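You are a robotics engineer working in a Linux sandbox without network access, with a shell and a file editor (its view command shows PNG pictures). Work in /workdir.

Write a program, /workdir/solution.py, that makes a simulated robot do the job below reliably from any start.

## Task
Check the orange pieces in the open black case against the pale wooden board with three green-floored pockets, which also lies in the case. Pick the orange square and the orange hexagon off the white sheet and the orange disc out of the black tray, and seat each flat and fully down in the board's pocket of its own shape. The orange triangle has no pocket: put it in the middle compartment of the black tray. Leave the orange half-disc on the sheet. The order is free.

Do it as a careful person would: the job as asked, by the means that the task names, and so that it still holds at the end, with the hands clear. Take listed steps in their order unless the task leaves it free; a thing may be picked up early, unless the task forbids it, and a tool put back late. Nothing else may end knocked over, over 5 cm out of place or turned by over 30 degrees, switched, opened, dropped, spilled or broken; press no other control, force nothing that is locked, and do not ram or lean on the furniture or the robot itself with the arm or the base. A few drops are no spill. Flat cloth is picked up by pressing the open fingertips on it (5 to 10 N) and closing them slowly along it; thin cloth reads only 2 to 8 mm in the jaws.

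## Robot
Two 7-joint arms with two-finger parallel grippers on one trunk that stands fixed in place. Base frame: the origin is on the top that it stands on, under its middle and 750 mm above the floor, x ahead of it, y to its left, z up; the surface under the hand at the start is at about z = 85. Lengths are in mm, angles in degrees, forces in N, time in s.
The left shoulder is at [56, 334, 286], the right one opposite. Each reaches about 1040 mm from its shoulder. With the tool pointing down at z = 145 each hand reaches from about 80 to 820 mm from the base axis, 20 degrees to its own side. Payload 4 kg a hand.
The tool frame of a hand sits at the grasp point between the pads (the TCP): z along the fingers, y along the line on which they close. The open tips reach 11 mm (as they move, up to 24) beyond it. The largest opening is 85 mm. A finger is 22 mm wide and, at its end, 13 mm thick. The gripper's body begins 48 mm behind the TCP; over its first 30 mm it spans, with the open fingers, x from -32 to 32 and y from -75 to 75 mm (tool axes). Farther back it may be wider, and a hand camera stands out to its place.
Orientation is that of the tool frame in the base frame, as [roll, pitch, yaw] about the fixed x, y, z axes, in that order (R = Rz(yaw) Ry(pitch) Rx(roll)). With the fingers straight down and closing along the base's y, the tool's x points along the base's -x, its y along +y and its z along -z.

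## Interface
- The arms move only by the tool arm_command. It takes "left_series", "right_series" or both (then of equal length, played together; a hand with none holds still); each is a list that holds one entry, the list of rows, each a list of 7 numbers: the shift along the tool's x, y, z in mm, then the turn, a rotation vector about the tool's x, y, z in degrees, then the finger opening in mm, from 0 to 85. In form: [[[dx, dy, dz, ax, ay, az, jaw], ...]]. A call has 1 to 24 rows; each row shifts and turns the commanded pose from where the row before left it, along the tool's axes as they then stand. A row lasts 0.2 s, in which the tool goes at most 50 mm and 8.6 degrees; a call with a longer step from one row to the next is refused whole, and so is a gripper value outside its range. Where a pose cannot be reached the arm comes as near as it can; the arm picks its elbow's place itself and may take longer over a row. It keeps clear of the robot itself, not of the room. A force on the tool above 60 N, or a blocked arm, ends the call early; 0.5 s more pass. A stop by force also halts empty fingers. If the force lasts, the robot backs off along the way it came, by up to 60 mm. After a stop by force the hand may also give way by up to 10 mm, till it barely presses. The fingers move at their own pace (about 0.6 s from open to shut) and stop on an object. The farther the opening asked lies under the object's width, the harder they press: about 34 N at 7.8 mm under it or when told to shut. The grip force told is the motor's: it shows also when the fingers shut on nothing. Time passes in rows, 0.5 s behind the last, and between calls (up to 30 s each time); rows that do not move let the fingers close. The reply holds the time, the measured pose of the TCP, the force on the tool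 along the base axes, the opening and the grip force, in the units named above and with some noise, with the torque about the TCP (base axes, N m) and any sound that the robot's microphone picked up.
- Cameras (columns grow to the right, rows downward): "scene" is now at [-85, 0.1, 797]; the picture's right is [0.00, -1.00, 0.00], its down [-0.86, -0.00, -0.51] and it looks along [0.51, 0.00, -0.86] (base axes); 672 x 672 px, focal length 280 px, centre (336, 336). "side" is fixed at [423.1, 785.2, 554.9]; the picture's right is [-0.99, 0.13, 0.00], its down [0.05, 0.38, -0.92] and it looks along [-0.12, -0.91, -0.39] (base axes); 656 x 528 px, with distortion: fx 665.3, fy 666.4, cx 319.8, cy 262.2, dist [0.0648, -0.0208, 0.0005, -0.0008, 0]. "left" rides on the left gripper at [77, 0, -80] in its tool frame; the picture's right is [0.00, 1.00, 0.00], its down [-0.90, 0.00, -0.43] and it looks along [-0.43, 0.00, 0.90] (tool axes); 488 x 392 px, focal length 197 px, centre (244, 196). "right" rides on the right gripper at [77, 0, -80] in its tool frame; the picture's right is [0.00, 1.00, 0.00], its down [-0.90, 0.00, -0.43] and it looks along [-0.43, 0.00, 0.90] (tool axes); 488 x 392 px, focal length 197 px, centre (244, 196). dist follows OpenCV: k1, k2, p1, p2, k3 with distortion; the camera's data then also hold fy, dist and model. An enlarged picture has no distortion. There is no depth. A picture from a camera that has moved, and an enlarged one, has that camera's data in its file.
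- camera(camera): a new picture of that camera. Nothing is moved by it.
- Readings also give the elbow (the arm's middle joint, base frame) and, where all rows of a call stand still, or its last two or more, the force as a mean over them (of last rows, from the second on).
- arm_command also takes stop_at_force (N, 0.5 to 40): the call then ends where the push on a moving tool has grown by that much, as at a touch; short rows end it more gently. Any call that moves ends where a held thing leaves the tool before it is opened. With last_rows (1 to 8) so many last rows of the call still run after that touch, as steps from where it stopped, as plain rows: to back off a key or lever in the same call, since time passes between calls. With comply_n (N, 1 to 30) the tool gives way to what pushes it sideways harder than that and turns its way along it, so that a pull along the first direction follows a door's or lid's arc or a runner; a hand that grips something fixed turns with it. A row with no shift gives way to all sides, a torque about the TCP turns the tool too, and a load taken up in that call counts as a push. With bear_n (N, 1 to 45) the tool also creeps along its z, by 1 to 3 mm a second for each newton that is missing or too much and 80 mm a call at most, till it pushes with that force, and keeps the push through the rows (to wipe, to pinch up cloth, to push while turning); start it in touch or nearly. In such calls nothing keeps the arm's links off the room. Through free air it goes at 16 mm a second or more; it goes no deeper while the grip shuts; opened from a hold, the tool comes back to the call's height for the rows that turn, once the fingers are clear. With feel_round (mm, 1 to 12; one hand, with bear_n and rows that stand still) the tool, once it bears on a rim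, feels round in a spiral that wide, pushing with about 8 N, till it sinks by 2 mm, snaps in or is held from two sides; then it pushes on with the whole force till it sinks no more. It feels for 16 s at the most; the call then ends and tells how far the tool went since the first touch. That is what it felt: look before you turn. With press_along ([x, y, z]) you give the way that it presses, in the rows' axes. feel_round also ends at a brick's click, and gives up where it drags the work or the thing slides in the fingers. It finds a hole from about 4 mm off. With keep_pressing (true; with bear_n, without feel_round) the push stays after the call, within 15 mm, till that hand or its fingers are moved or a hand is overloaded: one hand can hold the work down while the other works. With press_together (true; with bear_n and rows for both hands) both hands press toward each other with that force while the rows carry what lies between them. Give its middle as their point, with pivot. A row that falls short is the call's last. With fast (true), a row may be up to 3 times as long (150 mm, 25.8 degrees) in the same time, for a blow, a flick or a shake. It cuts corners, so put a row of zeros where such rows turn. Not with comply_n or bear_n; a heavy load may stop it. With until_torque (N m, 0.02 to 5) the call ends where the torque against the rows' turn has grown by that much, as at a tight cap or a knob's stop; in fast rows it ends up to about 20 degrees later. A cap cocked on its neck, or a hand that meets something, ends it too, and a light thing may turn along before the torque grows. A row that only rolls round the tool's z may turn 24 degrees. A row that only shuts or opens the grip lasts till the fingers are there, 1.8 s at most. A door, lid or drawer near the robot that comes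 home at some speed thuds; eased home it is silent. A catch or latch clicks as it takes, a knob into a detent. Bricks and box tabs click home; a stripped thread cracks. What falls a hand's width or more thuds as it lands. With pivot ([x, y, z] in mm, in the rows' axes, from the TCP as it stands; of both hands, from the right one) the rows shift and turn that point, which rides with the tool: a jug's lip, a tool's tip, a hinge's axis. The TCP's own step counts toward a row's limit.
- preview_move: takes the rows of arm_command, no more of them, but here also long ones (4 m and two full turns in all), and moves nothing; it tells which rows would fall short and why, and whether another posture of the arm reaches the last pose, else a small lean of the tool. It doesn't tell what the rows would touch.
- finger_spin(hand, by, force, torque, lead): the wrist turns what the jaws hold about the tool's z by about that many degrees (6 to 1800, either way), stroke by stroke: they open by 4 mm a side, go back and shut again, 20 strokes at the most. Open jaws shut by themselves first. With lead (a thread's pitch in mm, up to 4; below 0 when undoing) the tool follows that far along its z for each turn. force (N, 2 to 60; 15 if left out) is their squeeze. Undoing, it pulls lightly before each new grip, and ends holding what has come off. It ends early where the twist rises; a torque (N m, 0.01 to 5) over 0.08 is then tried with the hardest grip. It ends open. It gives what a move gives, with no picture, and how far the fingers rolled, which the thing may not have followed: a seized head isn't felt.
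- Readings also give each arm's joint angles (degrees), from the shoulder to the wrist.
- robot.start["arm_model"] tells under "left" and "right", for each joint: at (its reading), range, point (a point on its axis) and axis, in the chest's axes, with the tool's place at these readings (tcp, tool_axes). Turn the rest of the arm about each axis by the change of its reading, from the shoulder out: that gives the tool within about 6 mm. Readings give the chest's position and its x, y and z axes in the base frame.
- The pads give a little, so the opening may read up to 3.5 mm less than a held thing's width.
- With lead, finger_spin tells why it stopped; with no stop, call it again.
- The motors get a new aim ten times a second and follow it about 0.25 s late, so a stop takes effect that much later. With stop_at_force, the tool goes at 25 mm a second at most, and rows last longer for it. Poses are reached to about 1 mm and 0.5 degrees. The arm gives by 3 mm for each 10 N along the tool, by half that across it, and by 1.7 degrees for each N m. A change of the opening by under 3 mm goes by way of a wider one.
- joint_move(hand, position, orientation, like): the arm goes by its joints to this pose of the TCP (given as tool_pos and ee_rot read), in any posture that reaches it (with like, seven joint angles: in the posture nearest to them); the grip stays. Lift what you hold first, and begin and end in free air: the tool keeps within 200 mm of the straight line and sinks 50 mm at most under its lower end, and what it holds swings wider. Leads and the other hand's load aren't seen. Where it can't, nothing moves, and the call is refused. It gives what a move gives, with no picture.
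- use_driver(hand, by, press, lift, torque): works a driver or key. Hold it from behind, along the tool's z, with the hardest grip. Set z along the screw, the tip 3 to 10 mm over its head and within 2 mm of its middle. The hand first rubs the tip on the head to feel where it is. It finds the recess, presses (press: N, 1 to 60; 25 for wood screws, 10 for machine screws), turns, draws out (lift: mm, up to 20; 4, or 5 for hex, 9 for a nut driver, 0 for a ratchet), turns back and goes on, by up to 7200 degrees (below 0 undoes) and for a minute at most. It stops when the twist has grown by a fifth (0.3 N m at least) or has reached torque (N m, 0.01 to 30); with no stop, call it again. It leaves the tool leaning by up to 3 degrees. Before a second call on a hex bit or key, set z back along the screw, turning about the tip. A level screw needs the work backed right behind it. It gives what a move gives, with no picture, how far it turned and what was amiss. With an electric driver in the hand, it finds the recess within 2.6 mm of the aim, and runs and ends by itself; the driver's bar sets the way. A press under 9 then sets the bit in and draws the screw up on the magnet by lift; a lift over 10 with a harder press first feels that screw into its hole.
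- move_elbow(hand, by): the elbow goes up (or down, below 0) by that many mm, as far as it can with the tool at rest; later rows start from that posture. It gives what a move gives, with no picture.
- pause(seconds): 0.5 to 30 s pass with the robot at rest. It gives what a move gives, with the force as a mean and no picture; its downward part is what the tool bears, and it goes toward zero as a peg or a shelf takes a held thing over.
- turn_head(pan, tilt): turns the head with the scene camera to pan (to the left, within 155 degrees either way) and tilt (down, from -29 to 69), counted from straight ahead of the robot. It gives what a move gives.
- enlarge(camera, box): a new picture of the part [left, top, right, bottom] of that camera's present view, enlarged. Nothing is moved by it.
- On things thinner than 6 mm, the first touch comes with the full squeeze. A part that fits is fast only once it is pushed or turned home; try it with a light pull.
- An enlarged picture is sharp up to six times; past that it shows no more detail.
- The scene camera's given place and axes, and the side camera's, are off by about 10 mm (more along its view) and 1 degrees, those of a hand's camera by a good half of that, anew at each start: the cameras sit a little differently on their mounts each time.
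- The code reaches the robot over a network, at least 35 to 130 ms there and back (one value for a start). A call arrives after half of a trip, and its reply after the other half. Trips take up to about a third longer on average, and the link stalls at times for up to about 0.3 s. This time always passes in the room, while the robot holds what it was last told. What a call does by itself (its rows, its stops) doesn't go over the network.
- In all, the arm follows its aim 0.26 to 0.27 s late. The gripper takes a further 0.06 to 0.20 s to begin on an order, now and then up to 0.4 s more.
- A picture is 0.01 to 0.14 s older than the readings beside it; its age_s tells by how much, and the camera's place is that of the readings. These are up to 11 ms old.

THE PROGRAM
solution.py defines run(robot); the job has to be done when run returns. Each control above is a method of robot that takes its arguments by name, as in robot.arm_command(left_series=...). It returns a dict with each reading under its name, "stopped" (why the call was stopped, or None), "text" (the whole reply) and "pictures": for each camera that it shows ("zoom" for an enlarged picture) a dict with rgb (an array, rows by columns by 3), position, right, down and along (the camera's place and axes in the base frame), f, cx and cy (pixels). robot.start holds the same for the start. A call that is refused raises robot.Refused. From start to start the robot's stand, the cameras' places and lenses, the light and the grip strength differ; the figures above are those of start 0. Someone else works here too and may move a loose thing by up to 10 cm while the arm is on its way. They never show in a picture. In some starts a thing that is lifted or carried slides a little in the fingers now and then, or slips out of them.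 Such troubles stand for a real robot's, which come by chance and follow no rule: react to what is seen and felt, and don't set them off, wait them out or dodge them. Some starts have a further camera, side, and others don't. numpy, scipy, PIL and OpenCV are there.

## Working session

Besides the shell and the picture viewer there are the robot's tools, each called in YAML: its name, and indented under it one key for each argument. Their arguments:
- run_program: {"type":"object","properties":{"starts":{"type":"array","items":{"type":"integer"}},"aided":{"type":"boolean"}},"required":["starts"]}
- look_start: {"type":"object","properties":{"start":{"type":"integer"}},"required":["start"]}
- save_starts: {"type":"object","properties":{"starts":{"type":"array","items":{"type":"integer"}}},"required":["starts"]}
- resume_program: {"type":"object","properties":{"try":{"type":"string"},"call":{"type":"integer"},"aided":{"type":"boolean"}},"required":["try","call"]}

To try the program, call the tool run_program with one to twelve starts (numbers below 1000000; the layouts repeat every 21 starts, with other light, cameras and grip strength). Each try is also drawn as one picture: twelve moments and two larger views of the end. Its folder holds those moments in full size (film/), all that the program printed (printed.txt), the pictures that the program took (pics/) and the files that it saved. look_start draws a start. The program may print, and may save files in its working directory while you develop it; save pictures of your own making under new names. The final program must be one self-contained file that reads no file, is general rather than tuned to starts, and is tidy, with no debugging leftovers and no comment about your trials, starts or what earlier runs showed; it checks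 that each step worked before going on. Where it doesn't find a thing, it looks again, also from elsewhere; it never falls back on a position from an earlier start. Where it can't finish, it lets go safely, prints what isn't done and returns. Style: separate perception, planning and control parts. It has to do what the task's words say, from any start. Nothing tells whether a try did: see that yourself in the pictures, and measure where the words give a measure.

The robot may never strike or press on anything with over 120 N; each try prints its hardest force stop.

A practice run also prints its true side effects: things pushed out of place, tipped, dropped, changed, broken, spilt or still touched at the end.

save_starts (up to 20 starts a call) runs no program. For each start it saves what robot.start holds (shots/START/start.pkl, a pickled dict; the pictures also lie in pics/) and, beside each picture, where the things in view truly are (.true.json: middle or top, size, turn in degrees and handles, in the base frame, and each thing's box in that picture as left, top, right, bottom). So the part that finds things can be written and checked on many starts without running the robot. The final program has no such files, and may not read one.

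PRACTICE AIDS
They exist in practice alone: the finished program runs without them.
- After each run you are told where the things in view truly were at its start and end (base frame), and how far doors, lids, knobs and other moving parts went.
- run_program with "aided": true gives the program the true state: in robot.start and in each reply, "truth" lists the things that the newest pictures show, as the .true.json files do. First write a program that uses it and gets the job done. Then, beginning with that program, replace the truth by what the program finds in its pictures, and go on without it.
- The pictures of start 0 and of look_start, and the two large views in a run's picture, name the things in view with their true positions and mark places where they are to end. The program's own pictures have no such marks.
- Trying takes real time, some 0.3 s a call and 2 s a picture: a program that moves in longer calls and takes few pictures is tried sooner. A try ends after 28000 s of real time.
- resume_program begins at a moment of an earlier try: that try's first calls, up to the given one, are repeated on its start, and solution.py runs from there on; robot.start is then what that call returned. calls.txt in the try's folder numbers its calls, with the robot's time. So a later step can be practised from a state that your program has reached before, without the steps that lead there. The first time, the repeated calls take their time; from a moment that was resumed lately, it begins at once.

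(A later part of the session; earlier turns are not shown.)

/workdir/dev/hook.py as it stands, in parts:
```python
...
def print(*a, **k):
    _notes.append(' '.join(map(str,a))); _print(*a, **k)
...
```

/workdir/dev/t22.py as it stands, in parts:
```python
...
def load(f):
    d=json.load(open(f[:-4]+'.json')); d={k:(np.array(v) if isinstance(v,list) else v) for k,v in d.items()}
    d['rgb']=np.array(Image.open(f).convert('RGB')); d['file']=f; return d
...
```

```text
truly, at the end (base frame, mm): triangle piece middle [564.0, 43.0, 92.0], turned -63.0 degrees; sorting tray middle compartment top [568.0, 52.0, 88.0], turned -90.0 degrees; square piece middle [228.0, 139.0, 94.0], turned -180.0 degrees; shape board square pocket top [229.0, 140.0, 91.0], turned -90.0 degrees; disc piece middle [230.0, 70.0, 94.0], turned -93.0 degrees; shape board disc pocket top [229.0, 70.0, 91.0], turned -90.0 degrees; hexagon piece middle [230.0, 0.0, 94.0], turned -89.0 degrees; shape board hexagon pocket top [229.0, 0.0, 91.0], turned -90.0 degrees; barrel plug middle [374.0, 322.0, 91.0], turned -93.0 degrees; ribbon cable middle [428.0, 330.0, 92.0], turned to 0.0 degrees (shut -70.0, open 70.0); black supply lead middle [390.0, 376.0, 111.0]; red supply lead middle [385.0, 377.0, 109.0]; ribbon cable middle [421.0, 386.0, 119.0], turned to 0.0 degrees (shut -70.0, open 70.0); ribbon cable middle [436.0, 376.0, 107.0], turned to -0.0 degrees (shut -70.0, open 70.0); dimmer knob middle [439.0, -127.0, 377.0], turned to 180.0 degrees (shut 0.0, open 270.0); light dimmer middle [422.0, -123.0, 377.0], turned to 0.0 degrees (shut 0.0, open 50.0)
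truly, parts that move: dimmer knob turns from 0 (shut) to 270 (open) degrees: 180 at the start, 180 to 180 on the way, 180 at the end; light dimmer turns from 0 (shut) to 50 (open) degrees: 0 at the start, 0 to 0 on the way, 0 at the end; focus ring turns from -60 (shut) to 60 (open) degrees: 0 at the start, 0 to 0 on the way, 0 at the end; black thumb screw turns from 0 (shut) to 180 (open) degrees: -0 at the start, -0 to -0 on the way, -0 at the end; ribbon cable turns from -70 (shut) to 70 (open) degrees: 0 at the start, 0 to 0 on the way, 0 at the end; ribbon cable turns from -70 (shut) to 70 (open) degrees: 0 at the start, 0 to 0 on the way, 0 at the end; ribbon cable turns from -70 (shut) to 70 (open) degrees: -0 at the start, -0 to -0 on the way, -0 at the end; ribbon cable turns from -70 (shut) to 70 (open) degrees: 0 at the start, 0 to 0 on the way, 0 at the end
Looking again: the left arm was stopped: stopped in row 8 (left hand): the held thing left the tool; the commanded pose is now the measured one.
Looking again: the left arm was stopped: stopped in row 10 (left hand): the held thing left the tool; the commanded pose is now the measured one.
Looking again: the left arm was stopped: stopped in row 12 (left hand): the held thing left the tool; the commanded pose is now the measured one.
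Done: all four pieces are in place, and the half-disc is on the sheet.
cpu 46 time 365.0 calls 218 pics 54

start 68: the program ran to its end; ended at 254 s after 153 calls; force stops 0; side effects: none; picture: runs/023_start68/film.png
truly, at the start (base frame, mm): triangle piece middle [460.0, 55.0, 91.0], turned -90.0 degrees; sorting tray middle compartment top [568.0, 2.0, 88.0], turned -90.0 degrees; square piece middle [381.0, 25.0, 91.0], turned -123.0 degrees; shape board square pocket top [229.0, 90.0, 91.0], turned -90.0 degrees; disc piece middle [571.0, 69.0, 92.0], turned -90.0 degrees; shape board disc pocket top [229.0, 20.0, 91.0], turned -90.0 degrees; hexagon piece middle [349.0, -60.0, 91.0], turned -90.0 degrees; shape board hexagon pocket top [229.0, -50.0, 91.0], turned -90.0 degrees; dimmer knob middle [439.0, -177.0, 377.0], turned to 180.0 degrees (shut 0.0, open 270.0); light dimmer middle [422.0, -173.0, 377.0], turned to 0.0 degrees (shut 0.0, open 50.0); focus ring middle [400.0, 0.0, 526.0], turned to 0.0 degrees (shut -60.0, open 60.0); case monitor middle [708.0, 76.0, 318.0], turned to -0.0 degrees (shut 0.0, open 24.0); black sorting tray middle [568.0, 2.0, 101.0], turned -90.0 degrees; black thumb screw middle [378.0, -149.0, 104.0], turned to -0.0 degrees (shut 0.0, open 180.0); barrel plug middle [374.0, 272.0, 91.0], turned -93.0 degrees; white sheet middle [399.0, 0.0, 87.0], turned -90.0 degrees
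truly, at the end (base frame, mm): triangle piece middle [568.0, -4.0, 92.0], turned -89.0 degrees; sorting tray middle compartment top [568.0, 2.0, 88.0], turned -90.0 degrees; square piece middle [229.0, 90.0, 94.0], turned 180.0 degrees; shape board square pocket top [229.0, 90.0, 91.0], turned -90.0 degrees; disc piece middle [229.0, 20.0, 94.0], turned -31.0 degrees; shape board disc pocket top [229.0, 20.0, 91.0], turned -90.0 degrees; hexagon piece middle [228.0, -50.0, 94.0], turned -90.0 degrees; shape board hexagon pocket top [229.0, -50.0, 91.0], turned -90.0 degrees; barrel plug middle [374.0, 272.0, 91.0], turned -93.0 degrees; ribbon cable middle [428.0, 280.0, 92.0], turned to 0.0 degrees (shut -70.0, open 70.0); dimmer knob middle [439.0, -177.0, 377.0], turned to 180.0 degrees (shut 0.0, open 270.0); black supply lead middle [390.0, 326.0, 111.0]; red supply lead middle [385.0, 327.0, 109.0]; ribbon cable middle [421.0, 336.0, 119.0], turned to 0.0 degrees (shut -70.0, open 70.0); light dimmer middle [422.0, -173.0, 377.0], turned to 0.0 degrees (shut 0.0, open 50.0); ribbon cable middle [436.0, 326.0, 107.0], turned to -0.0 degrees (shut -70.0, open 70.0)
truly, parts that move: dimmer knob turns from 0 (shut) to 270 (open) degrees: 180 at the start, 180 to 180 on the way, 180 at the end; light dimmer turns from 0 (shut) to 50 (open) degrees: 0 at the start, 0 to 0 on the way, 0 at the end; focus ring turns from -60 (shut) to 60 (open) degrees: 0 at the start, 0 to 0 on the way, 0 at the end; case monitor turns from 0 (shut) to 24 (open) degrees: -0 at the start, -0 to -0 on the way, -0 at the end; black thumb screw turns from 0 (shut) to 180 (open) degrees: -0 at the start, -0 to -0 on the way, -0 at the end; ribbon cable turns from -70 (shut) to 70 (open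) degrees: 0 at the start, 0 to 0 on the way, 0 at the end; ribbon cable turns from -70 (shut) to 70 (open) degrees: 0 at the start, 0 to 0 on the way, 0 at the end; ribbon cable turns from -70 (shut) to 70 (open) degrees: -0 at the start, -0 to -0 on the way, -0 at the end
Done: all four pieces are in place, and the half-disc is on the sheet.
cpu 27 time 254.4 calls 153 pics 41

start 69: the program ran to its end; ended at 384 s after 227 calls; force stops 0; side effects: none; picture: runs/023_start69/film.png
truly, at the start (base frame, mm): triangle piece middle [510.0, 55.0, 91.0], turned -90.0 degrees; sorting tray middle compartment top [618.0, 2.0, 88.0], turned -90.0 degrees; square piece middle [431.0, 25.0, 91.0], turned -123.0 degrees; shape board square pocket top [279.0, 90.0, 91.0], turned -90.0 degrees; disc piece middle [621.0, 69.0, 92.0], turned -90.0 degrees; shape board disc pocket top [279.0, 20.0, 91.0], turned -90.0 degrees; hexagon piece middle [399.0, -60.0, 91.0], turned -90.0 degrees; shape board hexagon pocket top [279.0, -50.0, 91.0], turned -90.0 degrees; light dimmer middle [472.0, -173.0, 377.0], turned to 0.0 degrees (shut 0.0, open 50.0); dimmer knob middle [489.0, -177.0, 377.0], turned to 180.0 degrees (shut 0.0, open 270.0); focus ring middle [450.0, 0.0, 526.0], turned to 0.0 degrees (shut -60.0, open 60.0); barrel plug middle [424.0, 272.0, 91.0], turned -93.0 degrees; black supply lead middle [440.0, 326.0, 111.0]; ribbon cable middle [471.0, 336.0, 119.0], turned to 0.0 degrees (shut -70.0, open 70.0); red supply lead middle [435.0, 327.0, 109.0]; ribbon cable middle [478.0, 280.0, 92.0], turned to 0.0 degrees (shut -70.0, open 70.0)
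truly, at the end (base frame, mm): triangle piece middle [618.0, -2.0, 92.0], turned -90.0 degrees; sorting tray middle compartment top [619.0, 2.0, 88.0], turned -90.0 degrees; square piece middle [279.0, 89.0, 94.0], turned 180.0 degrees; shape board square pocket top [279.0, 90.0, 91.0], turned -90.0 degrees; disc piece middle [278.0, 20.0, 94.0], turned -109.0 degrees; shape board disc pocket top [279.0, 20.0, 91.0], turned -90.0 degrees; hexagon piece middle [279.0, -50.0, 94.0], turned -90.0 degrees; shape board hexagon pocket top [279.0, -50.0, 91.0], turned -90.0 degrees; barrel plug middle [424.0, 272.0, 91.0], turned -93.0 degrees; ribbon cable middle [478.0, 280.0, 92.0], turned to 0.0 degrees (shut -70.0, open 70.0); black supply lead middle [440.0, 326.0, 111.0]; red supply lead middle [435.0, 327.0, 109.0]; ribbon cable middle [471.0, 336.0, 119.0], turned to 0.0 degrees (shut -70.0, open 70.0); ribbon cable middle [486.0, 326.0, 107.0], turned to -0.0 degrees (shut -70.0, open 70.0); ribbon cable middle [500.0, 371.0, 121.0], turned to 0.0 degrees (shut -70.0, open 70.0); white sheet middle [452.0, 1.0, 87.0], turned -90.0 degrees
truly, parts that move: light dimmer turns from 0 (shut) to 50 (open) degrees: 0 at the start, 0 to 0 on the way, 0 at the end; dimmer knob turns from 0 (shut) to 270 (open) degrees: 180 at the start, 180 to 180 on the way, 180 at the end; focus ring turns from -60 (shut) to 60 (open) degrees: 0 at the start, 0 to 0 on the way, 0 at the end; ribbon cable turns from -70 (shut) to 70 (open) degrees: 0 at the start, 0 to 0 on the way, 0 at the end; ribbon cable turns from -70 (shut) to 70 (open) degrees: 0 at the start, 0 to 0 on the way, 0 at the end; ribbon cable turns from -70 (shut) to 70 (open) degrees: -0 at the start, -0 to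 -0 on the way, -0 at the end; ribbon cable turns from -70 (shut) to 70 (open) degrees: 0 at the start, 0 to 0 on the way, 0 at the end; carrying handle turns from 0 (shut) to 90 (open) degrees: -0 at the start, -0 to -0 on the way, -0 at the end
Looking again: the triangle is not where it was expected.
Looking again: the left arm was stopped: stopped in row 9 (left hand): the held thing left the tool; the commanded pose is now the measured one.
Looking again: the left arm was stopped: stopped in row 7 (left hand): the held thing left the tool; the commanded pose is now the measured one.
Done: all four pieces are in place, and the half-disc is on the sheet.
cpu 52 time 383.9 calls 227 pics 60

start 70: the program ran to its end; ended at 327 s after 200 calls; force stops 0; side effects: none; picture: runs/023_start70/film.png
truly, at the start (base frame, mm): triangle piece middle [460.0, 105.0, 91.0], turned -90.0 degrees; sorting tray middle compartment top [568.0, 52.0, 88.0], turned -90.0 degrees; square piece middle [381.0, 75.0, 91.0], turned -123.0 degrees; shape board square pocket top [229.0, 140.0, 91.0], turned -90.0 degrees; disc piece middle [571.0, 119.0, 92.0], turned -90.0 degrees; shape board disc pocket top [229.0, 70.0, 91.0], turned -90.0 degrees; hexagon piece middle [349.0, -10.0, 91.0], turned -90.0 degrees; shape board hexagon pocket top [229.0, 0.0, 91.0], turned -90.0 degrees; dimmer knob middle [439.0, -127.0, 377.0], turned to 180.0 degrees (shut 0.0, open 270.0); light dimmer middle [422.0, -123.0, 377.0], turned to 0.0 degrees (shut 0.0, open 50.0); black supply lead middle [390.0, 376.0, 111.0]; red supply lead middle [385.0, 377.0, 109.0]; ribbon cable middle [421.0, 386.0, 119.0], turned to 0.0 degrees (shut -70.0, open 70.0); barrel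 plug middle [374.0, 322.0, 91.0], turned -93.0 degrees; ribbon cable middle [436.0, 376.0, 107.0], turned to -0.0 degrees (shut -70.0, open 70.0); ribbon cable middle [428.0, 330.0, 92.0], turned to 0.0 degrees (shut -70.0, open 70.0)
truly, at the end (base frame, mm): triangle piece middle [568.0, 47.0, 92.0], turned -90.0 degrees; sorting tray middle compartment top [568.0, 52.0, 88.0], turned -90.0 degrees; square piece middle [228.0, 141.0, 94.0], turned 179.0 degrees; shape board square pocket top [229.0, 140.0, 91.0], turned -90.0 degrees; disc piece middle [227.0, 70.0, 94.0], turned -152.0 degrees; shape board disc pocket top [229.0, 70.0, 91.0], turned -90.0 degrees; hexagon piece middle [230.0, 0.0, 94.0], turned -90.0 degrees; shape board hexagon pocket top [229.0, 0.0, 91.0], turned -90.0 degrees; barrel plug middle [374.0, 322.0, 91.0], turned -93.0 degrees; ribbon cable middle [428.0, 330.0, 92.0], turned to 0.0 degrees (shut -70.0, open 70.0); black supply lead middle [390.0, 376.0, 111.0]; red supply lead middle [385.0, 377.0, 109.0]; ribbon cable middle [421.0, 386.0, 119.0], turned to 0.0 degrees (shut -70.0, open 70.0); ribbon cable middle [436.0, 376.0, 107.0], turned to -0.0 degrees (shut -70.0, open 70.0); light dimmer middle [422.0, -123.0, 377.0], turned to 0.0 degrees (shut 0.0, open 50.0); ribbon cable middle [450.0, 421.0, 121.0], turned to 0.0 degrees (shut -70.0, open 70.0)
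truly, parts that move: dimmer knob turns from 0 (shut) to 270 (open) degrees: 180 at the start, 180 to 180 on the way, 180 at the end; light dimmer turns from 0 (shut) to 50 (open) degrees: 0 at the start, 0 to 0 on the way, 0 at the end; ribbon cable turns from -70 (shut) to 70 (open) degrees: 0 at the start, 0 to 0 on the way, 0 at the end; ribbon cable turns from -70 (shut) to 70 (open) degrees: -0 at the start, -0 to -0 on the way, -0 at the end; ribbon cable turns from -70 (shut) to 70 (open) degrees: 0 at the start, 0 to 0 on the way, 0 at the end; ribbon cable turns from -70 (shut) to 70 (open) degrees: 0 at the start, 0 to 0 on the way, 0 at the end; carrying handle turns from 0 (shut) to 90 (open) degrees: -0 at the start, -0 to -0 on the way, -0 at the end; right latch lever turns from 0 (shut) to 110 (open) degrees: -0 at the start, -0 to -0 on the way, -0 at the end
Looking again: the left arm was stopped: stopped in row 15 (left hand): the held thing left the tool; the commanded pose is now the measured one.
Done: all four pieces are in place, and the half-disc is on the sheet.
cpu 39 time 327.3 calls 200 pics 52

start 71: the program ran to its end; ended at 480 s after 277 calls; force stops 0; side effects: orange triangle tipped; picture: runs/023_start71/film.png
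truly, at the start (base frame, mm): triangle piece middle [460.0, 55.0, 91.0], turned -90.0 degrees; sorting tray middle compartment top [568.0, 2.0, 88.0], turned -90.0 degrees; square piece middle [381.0, 25.0, 91.0], turned -123.0 degrees; shape board square pocket top [229.0, 90.0, 91.0], turned -90.0 degrees; disc piece middle [571.0, 69.0, 92.0], turned -90.0 degrees; shape board disc pocket top [229.0, 20.0, 91.0], turned -90.0 degrees; hexagon piece middle [349.0, -60.0, 91.0], turned -90.0 degrees; shape board hexagon pocket top [229.0, -50.0, 91.0], turned -90.0 degrees; dimmer knob middle [439.0, -177.0, 377.0], turned to 180.0 degrees (shut 0.0, open 270.0); light dimmer middle [422.0, -173.0, 377.0], turned to 0.0 degrees (shut 0.0, open 50.0); focus ring middle [400.0, 0.0, 526.0], turned to 0.0 degrees (shut -60.0, open 60.0); black thumb screw middle [378.0, -149.0, 104.0], turned to -0.0 degrees (shut 0.0, open 180.0); semicircle piece middle [437.0, -24.0, 91.0], turned 37.0 degrees; black sorting tray middle [568.0, 2.0, 101.0], turned -90.0 degrees; barrel plug middle [374.0, 272.0, 91.0], turned -93.0 degrees; black supply lead middle [390.0, 326.0, 111.0]
truly, at the end (base frame, mm): triangle piece middle [563.0, 4.0, 92.0], turned 150.0 degrees; sorting tray middle compartment top [568.0, 2.0, 88.0], turned -90.0 degrees; square piece middle [229.0, 89.0, 94.0], turned -90.0 degrees; shape board square pocket top [229.0, 90.0, 91.0], turned -90.0 degrees; disc piece middle [227.0, 19.0, 94.0], turned -94.0 degrees; shape board disc pocket top [229.0, 20.0, 91.0], turned -90.0 degrees; hexagon piece middle [229.0, -50.0, 94.0], turned -90.0 degrees; shape board hexagon pocket top [229.0, -50.0, 91.0], turned -90.0 degrees; barrel plug middle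 [374.0, 272.0, 91.0], turned -93.0 degrees; ribbon cable middle [428.0, 280.0, 92.0], turned to 0.0 degrees (shut -70.0, open 70.0); black supply lead middle [390.0, 326.0, 111.0]; red supply lead middle [385.0, 327.0, 109.0]; ribbon cable middle [421.0, 336.0, 119.0], turned to 0.0 degrees (shut -70.0, open 70.0); ribbon cable middle [436.0, 326.0, 107.0], turned to -0.0 degrees (shut -70.0, open 70.0); dimmer knob middle [439.0, -177.0, 377.0], turned to 180.0 degrees (shut 0.0, open 270.0); ribbon cable middle [450.0, 371.0, 121.0], turned to 0.0 degrees (shut -70.0, open 70.0)
truly, parts that move: dimmer knob turns from 0 (shut) to 270 (open) degrees: 180 at the start, 180 to 180 on the way, 180 at the end; light dimmer turns from 0 (shut) to 50 (open) degrees: 0 at the start, 0 to 0 on the way, 0 at the end; focus ring turns from -60 (shut) to 60 (open) degrees: 0 at the start, 0 to 0 on the way, 0 at the end; black thumb screw turns from 0 (shut) to 180 (open) degrees: -0 at the start, -0 to -0 on the way, -0 at the end; ribbon cable turns from -70 (shut) to 70 (open) degrees: 0 at the start, 0 to 0 on the way, 0 at the end; ribbon cable turns from -70 (shut) to 70 (open) degrees: -0 at the start, -0 to -0 on the way, -0 at the end; ribbon cable turns from -70 (shut) to 70 (open) degrees: 0 at the start, 0 to 0 on the way, 0 at the end; ribbon cable turns from -70 (shut) to 70 (open) degrees: 0 at the start, 0 to 0 on the way, 0 at the end
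Looking again: the square is not where it was expected.
Looking again: the left arm was stopped: stopped in row 8 (left hand): the held thing left the tool; the commanded pose is now the measured one.
Looking again: the left arm was stopped: stopped in row 6 (left hand): the held thing left the tool; the commanded pose is now the measured one.
Done: all four pieces are in place, and the half-disc is on the sheet.
cpu 69 time 479.6 calls 277 pics 69

start 72: the program ran to its end; ended at 259 s after 166 calls; force stops 0; side effects: none; picture: runs/023_start72/film.png
truly, at the start (base frame, mm): triangle piece middle [510.0, 55.0, 91.0], turned -90.0 degrees; sorting tray middle compartment top [618.0, 2.0, 88.0], turned -90.0 degrees; square piece middle [431.0, 25.0, 91.0], turned -123.0 degrees; shape board square pocket top [279.0, 90.0, 91.0], turned -90.0 degrees; disc piece middle [621.0, 69.0, 92.0], turned -90.0 degrees; shape board disc pocket top [279.0, 20.0, 91.0], turned -90.0 degrees; hexagon piece middle [399.0, -60.0, 91.0], turned -90.0 degrees; shape board hexagon pocket top [279.0, -50.0, 91.0], turned -90.0 degrees; light dimmer middle [472.0, -173.0, 377.0], turned to 0.0 degrees (shut 0.0, open 50.0); focus ring middle [450.0, 0.0, 526.0], turned to 0.0 degrees (shut -60.0, open 60.0); barrel plug middle [424.0, 272.0, 91.0], turned -93.0 degrees; ribbon cable middle [478.0, 280.0, 92.0], turned to 0.0 degrees (shut -70.0, open 70.0); black supply lead middle [440.0, 326.0, 111.0]; red supply lead middle [435.0, 327.0, 109.0]; ribbon cable middle [471.0, 336.0, 119.0], turned to 0.0 degrees (shut -70.0, open 70.0); ribbon cable middle [486.0, 326.0, 107.0], turned to -0.0 degrees (shut -70.0, open 70.0)
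truly, at the end (base frame, mm): triangle piece middle [616.0, -4.0, 92.0], turned -90.0 degrees; sorting tray middle compartment top [618.0, 2.0, 88.0], turned -90.0 degrees; square piece middle [279.0, 89.0, 94.0], turned 180.0 degrees; shape board square pocket top [279.0, 90.0, 91.0], turned -90.0 degrees; disc piece middle [280.0, 20.0, 94.0], turned -31.0 degrees; shape board disc pocket top [279.0, 20.0, 91.0], turned -90.0 degrees; hexagon piece middle [279.0, -50.0, 94.0], turned -89.0 degrees; shape board hexagon pocket top [279.0, -50.0, 91.0], turned -90.0 degrees; barrel plug middle [424.0, 272.0, 91.0], turned -93.0 degrees; ribbon cable middle [478.0, 280.0, 92.0], turned to 0.0 degrees (shut -70.0, open 70.0); black supply lead middle [440.0, 326.0, 111.0]; red supply lead middle [435.0, 327.0, 109.0]; ribbon cable middle [471.0, 336.0, 119.0], turned to 0.0 degrees (shut -70.0, open 70.0); ribbon cable middle [486.0, 326.0, 107.0], turned to -0.0 degrees (shut -70.0, open 70.0); ribbon cable middle [500.0, 371.0, 121.0], turned to 0.0 degrees (shut -70.0, open 70.0); light dimmer middle [472.0, -173.0, 377.0], turned to 0.0 degrees (shut 0.0, open 50.0)
truly, parts that move: light dimmer turns from 0 (shut) to 50 (open) degrees: 0 at the start, 0 to 0 on the way, 0 at the end; focus ring turns from -60 (shut) to 60 (open) degrees: 0 at the start, 0 to 0 on the way, 0 at the end; ribbon cable turns from -70 (shut) to 70 (open) degrees: 0 at the start, 0 to 0 on the way, 0 at the end; ribbon cable turns from -70 (shut) to 70 (open) degrees: 0 at the start, 0 to 0 on the way, 0 at the end; ribbon cable turns from -70 (shut) to 70 (open) degrees: -0 at the start, -0 to -0 on the way, -0 at the end; ribbon cable turns from -70 (shut) to 70 (open) degrees: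 0 at the start, 0 to 0 on the way, 0 at the end; carrying handle turns from 0 (shut) to 90 (open) degrees: -0 at the start, -0 to -0 on the way, -0 at the end; right latch lever turns from 0 (shut) to 110 (open) degrees: -0 at the start, -0 to -0 on the way, -0 at the end
Done: all four pieces are in place, and the half-disc is on the sheet.
cpu 28 time 259.3 calls 166 pics 44
```

```bash
cd /workdir && cat > dev/slips.py <<'E'
import sys,pickle,re,glob,numpy as np
for d in sorted(sum([glob.glob(f'/workdir/runs/{p}_*') for p in sys.argv[1:]],[])):
    try: log=pickle.load(open(d+'/out.pkl','rb'))['log']
    except Exception: continue
    notes=open(d+'/notes.txt').read().split('\n')
    ev=[i for i,l in enumerate(log) if 'held thing left' in (l.get('stopped') or '') and 'squeeze' not in l['tag']]
    ns=[i for i,l in enumerate(notes) if 'held thing left' in l]
    sheet=[l for l in notes if 'sheet [' in l][1]; S=np.array([float(v) for v in re.search(r'\[(.*?)\]',sheet)[1].split()])
    for i,n in zip(ev,ns):
        g=[l for l in notes[:n] if 'GRASP' in l][-1].split(); kind=g[2]
        prev=[l for l in log[:i] if 'left_tool_pos' in l][-1]; l=log[i]
        after=next((x for x in notes[n:] if f'  {kind} [' in x),'')
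        m=re.search(r'\[(.*?)\] (\S+) (\S+)',after)
        land=(np.array([float(v) for v in m[1].split()])-S).round().astype(int).tolist()+[m[2],m[3]] if m else None
        f=lambda p:(np.array(p)-S).round().astype(int).tolist()
        print(d[-11:],kind,g[3],g[4],'F',prev['left_gripper_force'],'from',f(prev['left_tool_pos']),'stop',f(l['left_tool_pos']),re.search(r'row \d+',l['stopped'])[0],'of',len(l['kw']['left_series'][0]),'landed',land)
E
python3 dev/slips.py 017 018 019 023; grep -h " gap " runs/023_*/notes.txt | awk '{print $3,$4,$5,$6}' | sort -k4 -n | sed -n '1,6p;$p'; grep -v "look \|half-disc\|board\|sheet\|tray" runs/023_start71/notes.txt | cut -c1-120 | sed -n 1,70p
```

```text
017_start32 disc 270.38 0 F 0.1 from [170, 68, 59] stop [170, 68, 59] row 1 of 21 landed [170, 67, 5, '3.44', '0.0']
017_start35 square 237.0 -20 F 35.5 from [-17, 26, 38] stop [-170, 91, 39] row 21 of 21 landed [-170, 96, 8, '0.04', '0.0']
017_start39 square 237.05 -20 F 37.2 from [-18, 27, 35] stop [-169, 90, 42] row 15 of 15 landed [-134, 74, 12, '13.63', '0.0']
017_start39 triangle 180.19 -10 F 36.7 from [91, 49, 38] stop [92, 50, 58] row 4 of 18 landed [85, 38, 5, '79.32', '0.0']
017_start40 square 237.03 -20 F 22.8 from [-19, 27, 37] stop [-94, 58, 36] row 12 of 21 landed [-41, 34, 5, '49.04', '1.95']
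017_start41 triangle 240.14 -10 F 39.9 from [57, 65, 26] stop [57, 65, 38] row 5 of 5 landed [51, 62, 3, '113.35', '0.21']
018_start44 disc 270.54 0 F 20.2 from [169, 69, 58] stop [124, 122, 65] row 11 of 21 landed [137, 134, 2, '-4.97', '0.0']
018_start53 square 237.01 -20 F 20.3 from [-18, 26, 38] stop [-165, 88, 37] row 18 of 21 landed [-114, 67, 8, '18.5', '7.48']
018_start53 triangle 239.72 -10 F 20.9 from [62, 62, 38] stop [102, 40, 62] row 8 of 14 landed [55, 27, 5, '71.65', '0.0']
019_start44 triangle 240.02 -10 F 20.1 from [57, 64, 35] stop [160, 8, 60] row 11 of 15 landed [183, -3, 5, '65.96', '0.0']
019_start44 disc 270.42 0 F 20.5 from [-49, 46, 42] stop [-112, 32, 46] row 6 of 9 landed [-98, 30, 5, '-4.36', '0.0']
019_start56 hexagon 330.1 -20 F 35.2 from [-52, -60, 26] stop [-52, -62, 37] row 5 of 5 landed [-50, -62, 5, '0.44', '0.0']
019_start58 hexagon 330.05 -20 F 41.9 from [-50, -59, 38] stop [-172, -48, 40] row 8 of 8 landed [-165, -40, 11, '-0.75', '0.63']
019_start59 square 237.06 -20 F 37.1 from [-19, 26, 38] stop [-170, 89, 38] row 15 of 15 landed [-155, 82, 11, '6.14', '0.26']
019_start59 triangle 240.12 -10 F 37.1 from [99, 121, 62] stop [123, 76, 58] row 8 of 17 landed [60, 58, 5, '61.38', '0.0']
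019_start59 disc 270.47 0 F 36.8 from [-48, 44, 41] stop [-149, 26, 46] row 8 of 9 landed [-66, 35, 5, '5.53', '0.01']
023_start61 square 237.08 -20 F 6.7 from [-19, 26, 39] stop [-153, 81, 40] row 14 of 15 landed [-110, 65, 8, '20.6', '6.71']
023_start61 square 200.83 -25 F 6.1 from [-105, 65, 39] stop [-170, 90, 40] row 8 of 8 landed [-172, 89, 8, '1.1', '0.0']
023_start67 hexagon 329.99 -20 F 5.1 from [-52, -60, 38] stop [-173, -49, 42] row 8 of 8 landed [-148, -52, 12, '1.32', '0.0']
023_start67 triangle 240.07 -10 F 4.9 from [78, 35, 36] stop [157, 6, 62] row 10 of 13 landed [162, -3, 5, '116.48', '0.0']
023_start67 disc 270.41 0 F 4.5 from [169, 69, 61] stop [78, 68, 55] row 12 of 13 landed [78, 63, 5, '-1.21', '0.0']
023_start69 disc 270.45 0 F 4.2 from [-49, 44, 42] stop [-161, 22, 47] row 9 of 9 landed [-79, 30, 5, '4.36', '0.0']
023_start69 disc 209.78 10 F 5.8 from [-80, 28, 37] stop [-174, 19, 40] row 7 of 7 landed [-139, 23, 11, '-1.87', '0.0']
023_start70 square 237.05 -20 F 6.5 from [-18, 26, 34] stop [-169, 91, 39] row 15 of 15 landed [-131, 73, 10, '13.16', '0.46']
023_start71 triangle 239.95 -10 F 6.6 from [78, 35, 34] stop [119, 20, 60] row 8 of 13 landed [98, 4, 9, '-5.31', '87.46']
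023_start71 disc 270.04 0 F 6.9 from [-49, 46, 41] stop [-121, 29, 44] row 6 of 9 landed [-105, 26, 4, '8.5', '0.0']
41.6 41.0 39.0 3.2
32.1 31.65 29.65 3.3
38.0 38.0 36.0 3.5
40.7 41.08 39.08 3.5
41.0 41.05 39.05 3.8
40.9 41.0 39.0 3.9
41.1 41.05 39.05 16.7
 32/9   cal [ 7.3  4.9 11.3 -0.6  0.2  0.4 -0.3] [229.2  19.   94.5] -0.18 [1.  1.  1.  0.9 1.  1.  1.  1. ]
 46/13    triangle [460.5  60.   92.8] 90.14 0.0 False
 46/13    disc [571.4  68.8  92.8] 5.96 0.0 False
 46/13    square [381.   25.   92.9] 57.08 0.0 False
 46/13    hexagon [349.4 -60.4  92.8] 0.03 0.0 False
 46/13  GRASP square 237.08 -20 0 10 0.0
Looking again: the square is not where it was expected.
 64/18    disc [571.4  68.6  92.8] -1.99 0.0 False
 64/18    triangle [460.1  59.9  93.6] 90.08 2.26 False
 64/18    hexagon [349.3 -60.4  92.8] -0.15 0.0 False
 64/18    square [333.9  63.5  92.7] 62.81 0.01 False
 68/20  inspected [460.1  59.9  93.6] 2 ['triangle']
 68/20    triangle [459.9  59.7  92.9] 89.95 0.0 False
 68/20  GRASP square 332.81 -10 0 10 0.0
 74/21     floor 87.83 88.11 [-0.1 -0.2  1.3]
 74/21     gap 41.4 41.0 39.0 11.0 [-0.7, -0.1, -1.4] [-0.2 -0.4  0.5]
 89/25     down True [0.2 0.7 0.5] -0.9
 92/26  GRASP hexagon 329.85 -20 0 10 0.0
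 95/27     floor 87.79 87.96 [-0.1 -0.6  1.2]
 95/27     gap 38.0 38.0 36.0 9.9 [0.0, 0.7, -0.5] [ 0.7 -0.3  0. ]
111/31     down True [-0.3  0.1  0.9] -1.21
114/32  GRASP triangle 239.95 -10 0 10 0.0
121/33     floor 87.86 87.94 [-0.6  1.1  0.9]
121/33     gap 31.9 31.65 29.65 6.3 [0.1, -0.1, -0.3] [-0.4  1.1  0.6]
Looking again: the left arm was stopped: stopped in row 8 (left hand): the held thing left the tool; the commanded pose 
145/38    disc [571.3  68.8  92.8] 1.25 0.0 False
145/38    square [229.2  89.4  95.7] -0.04 0.0 True
145/38    hexagon [228.9 -50.3  95.8] 0.14 0.0 True
152/41  leaning triangle 0.58
152/41  inspected [498.    5.5  92.8] 3 ['triangle']
152/41    triangle [498.    4.   96.9] -5.31 87.46 False
152/41  SLIDE triangle [493.9   4.7 143.1] 210.0 -10 [ -2.9 -24.8   0. ]
176/45    disc [571.5  68.5  92.8] 5.35 0.0 False
176/45    square [229.1  89.3  95.7] -0.11 0.0 True
176/45    hexagon [228.8 -50.3  95.9] 0.16 0.0 True
176/45    triangle [495.9  -7.   94.1] 85.6 1.3 False
180/47  inspected [495.9  -7.   94.1] 2 ['triangle']
180/47    triangle [495.8  -7.1  92.8] 85.74 0.0 False
180/47  GRASP disc 270.04 0 2 7 22.96
183/48     floor 87.79 88.87 [ 0.6 -0.5  0. ]
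183/48     gap 40.9 41.09 39.09 7.3 [0.1, -0.4, 0.1] [ 0.8 -0.7  0.1]
Looking again: the left arm was stopped: stopped in row 6 (left hand): the held thing left the tool; the commanded pose 
207/53    triangle [495.5  -7.2  92.8] 85.7 0.0 False
207/53    hexagon [228.8 -50.2  95.8] 0.06 0.0 True
207/53    square [229.1  89.2  95.7] -0.11 0.0 True
207/53    disc [294.5  25.9  92.7] 8.5 0.0 False
207/53  GRASP disc 180.37 0 0 10 0.0
212/54     floor 87.79 88.09 [ 0.2 -0.2  1.4]
212/54     gap 40.9 41.07 39.07 14.9 [0.7, -0.4, 0.7] [-0.  -0.4  0.4]
233/58     down True [1.1 0.6 1.3] -0.5
236/59  GRASP triangle 175.7 -10 0 10 0.0
242/60     floor 87.79 88.17 [ 0.3 -0.6  0.7]
242/60     gap 32.4 31.65 29.65 6.9 [0.0, 0.7, -0.2] [ 1.2 -0.4  0. ]
259/63     down True [-0.6 -0.5 -0.6] -15.09
276/68    triangle [568.1   0.9  92.8] 90.32 0.0 True
276/68    disc [227.4  19.2  95.8] -13.93 0.0 True
276/68    square [229.1  89.3  95.7] -0.09 0.0 True
276/68    hexagon [228.9 -50.1  95.9] 0.19 0.0 True
cpu 69 time 479.6 calls 277 pics 69
```

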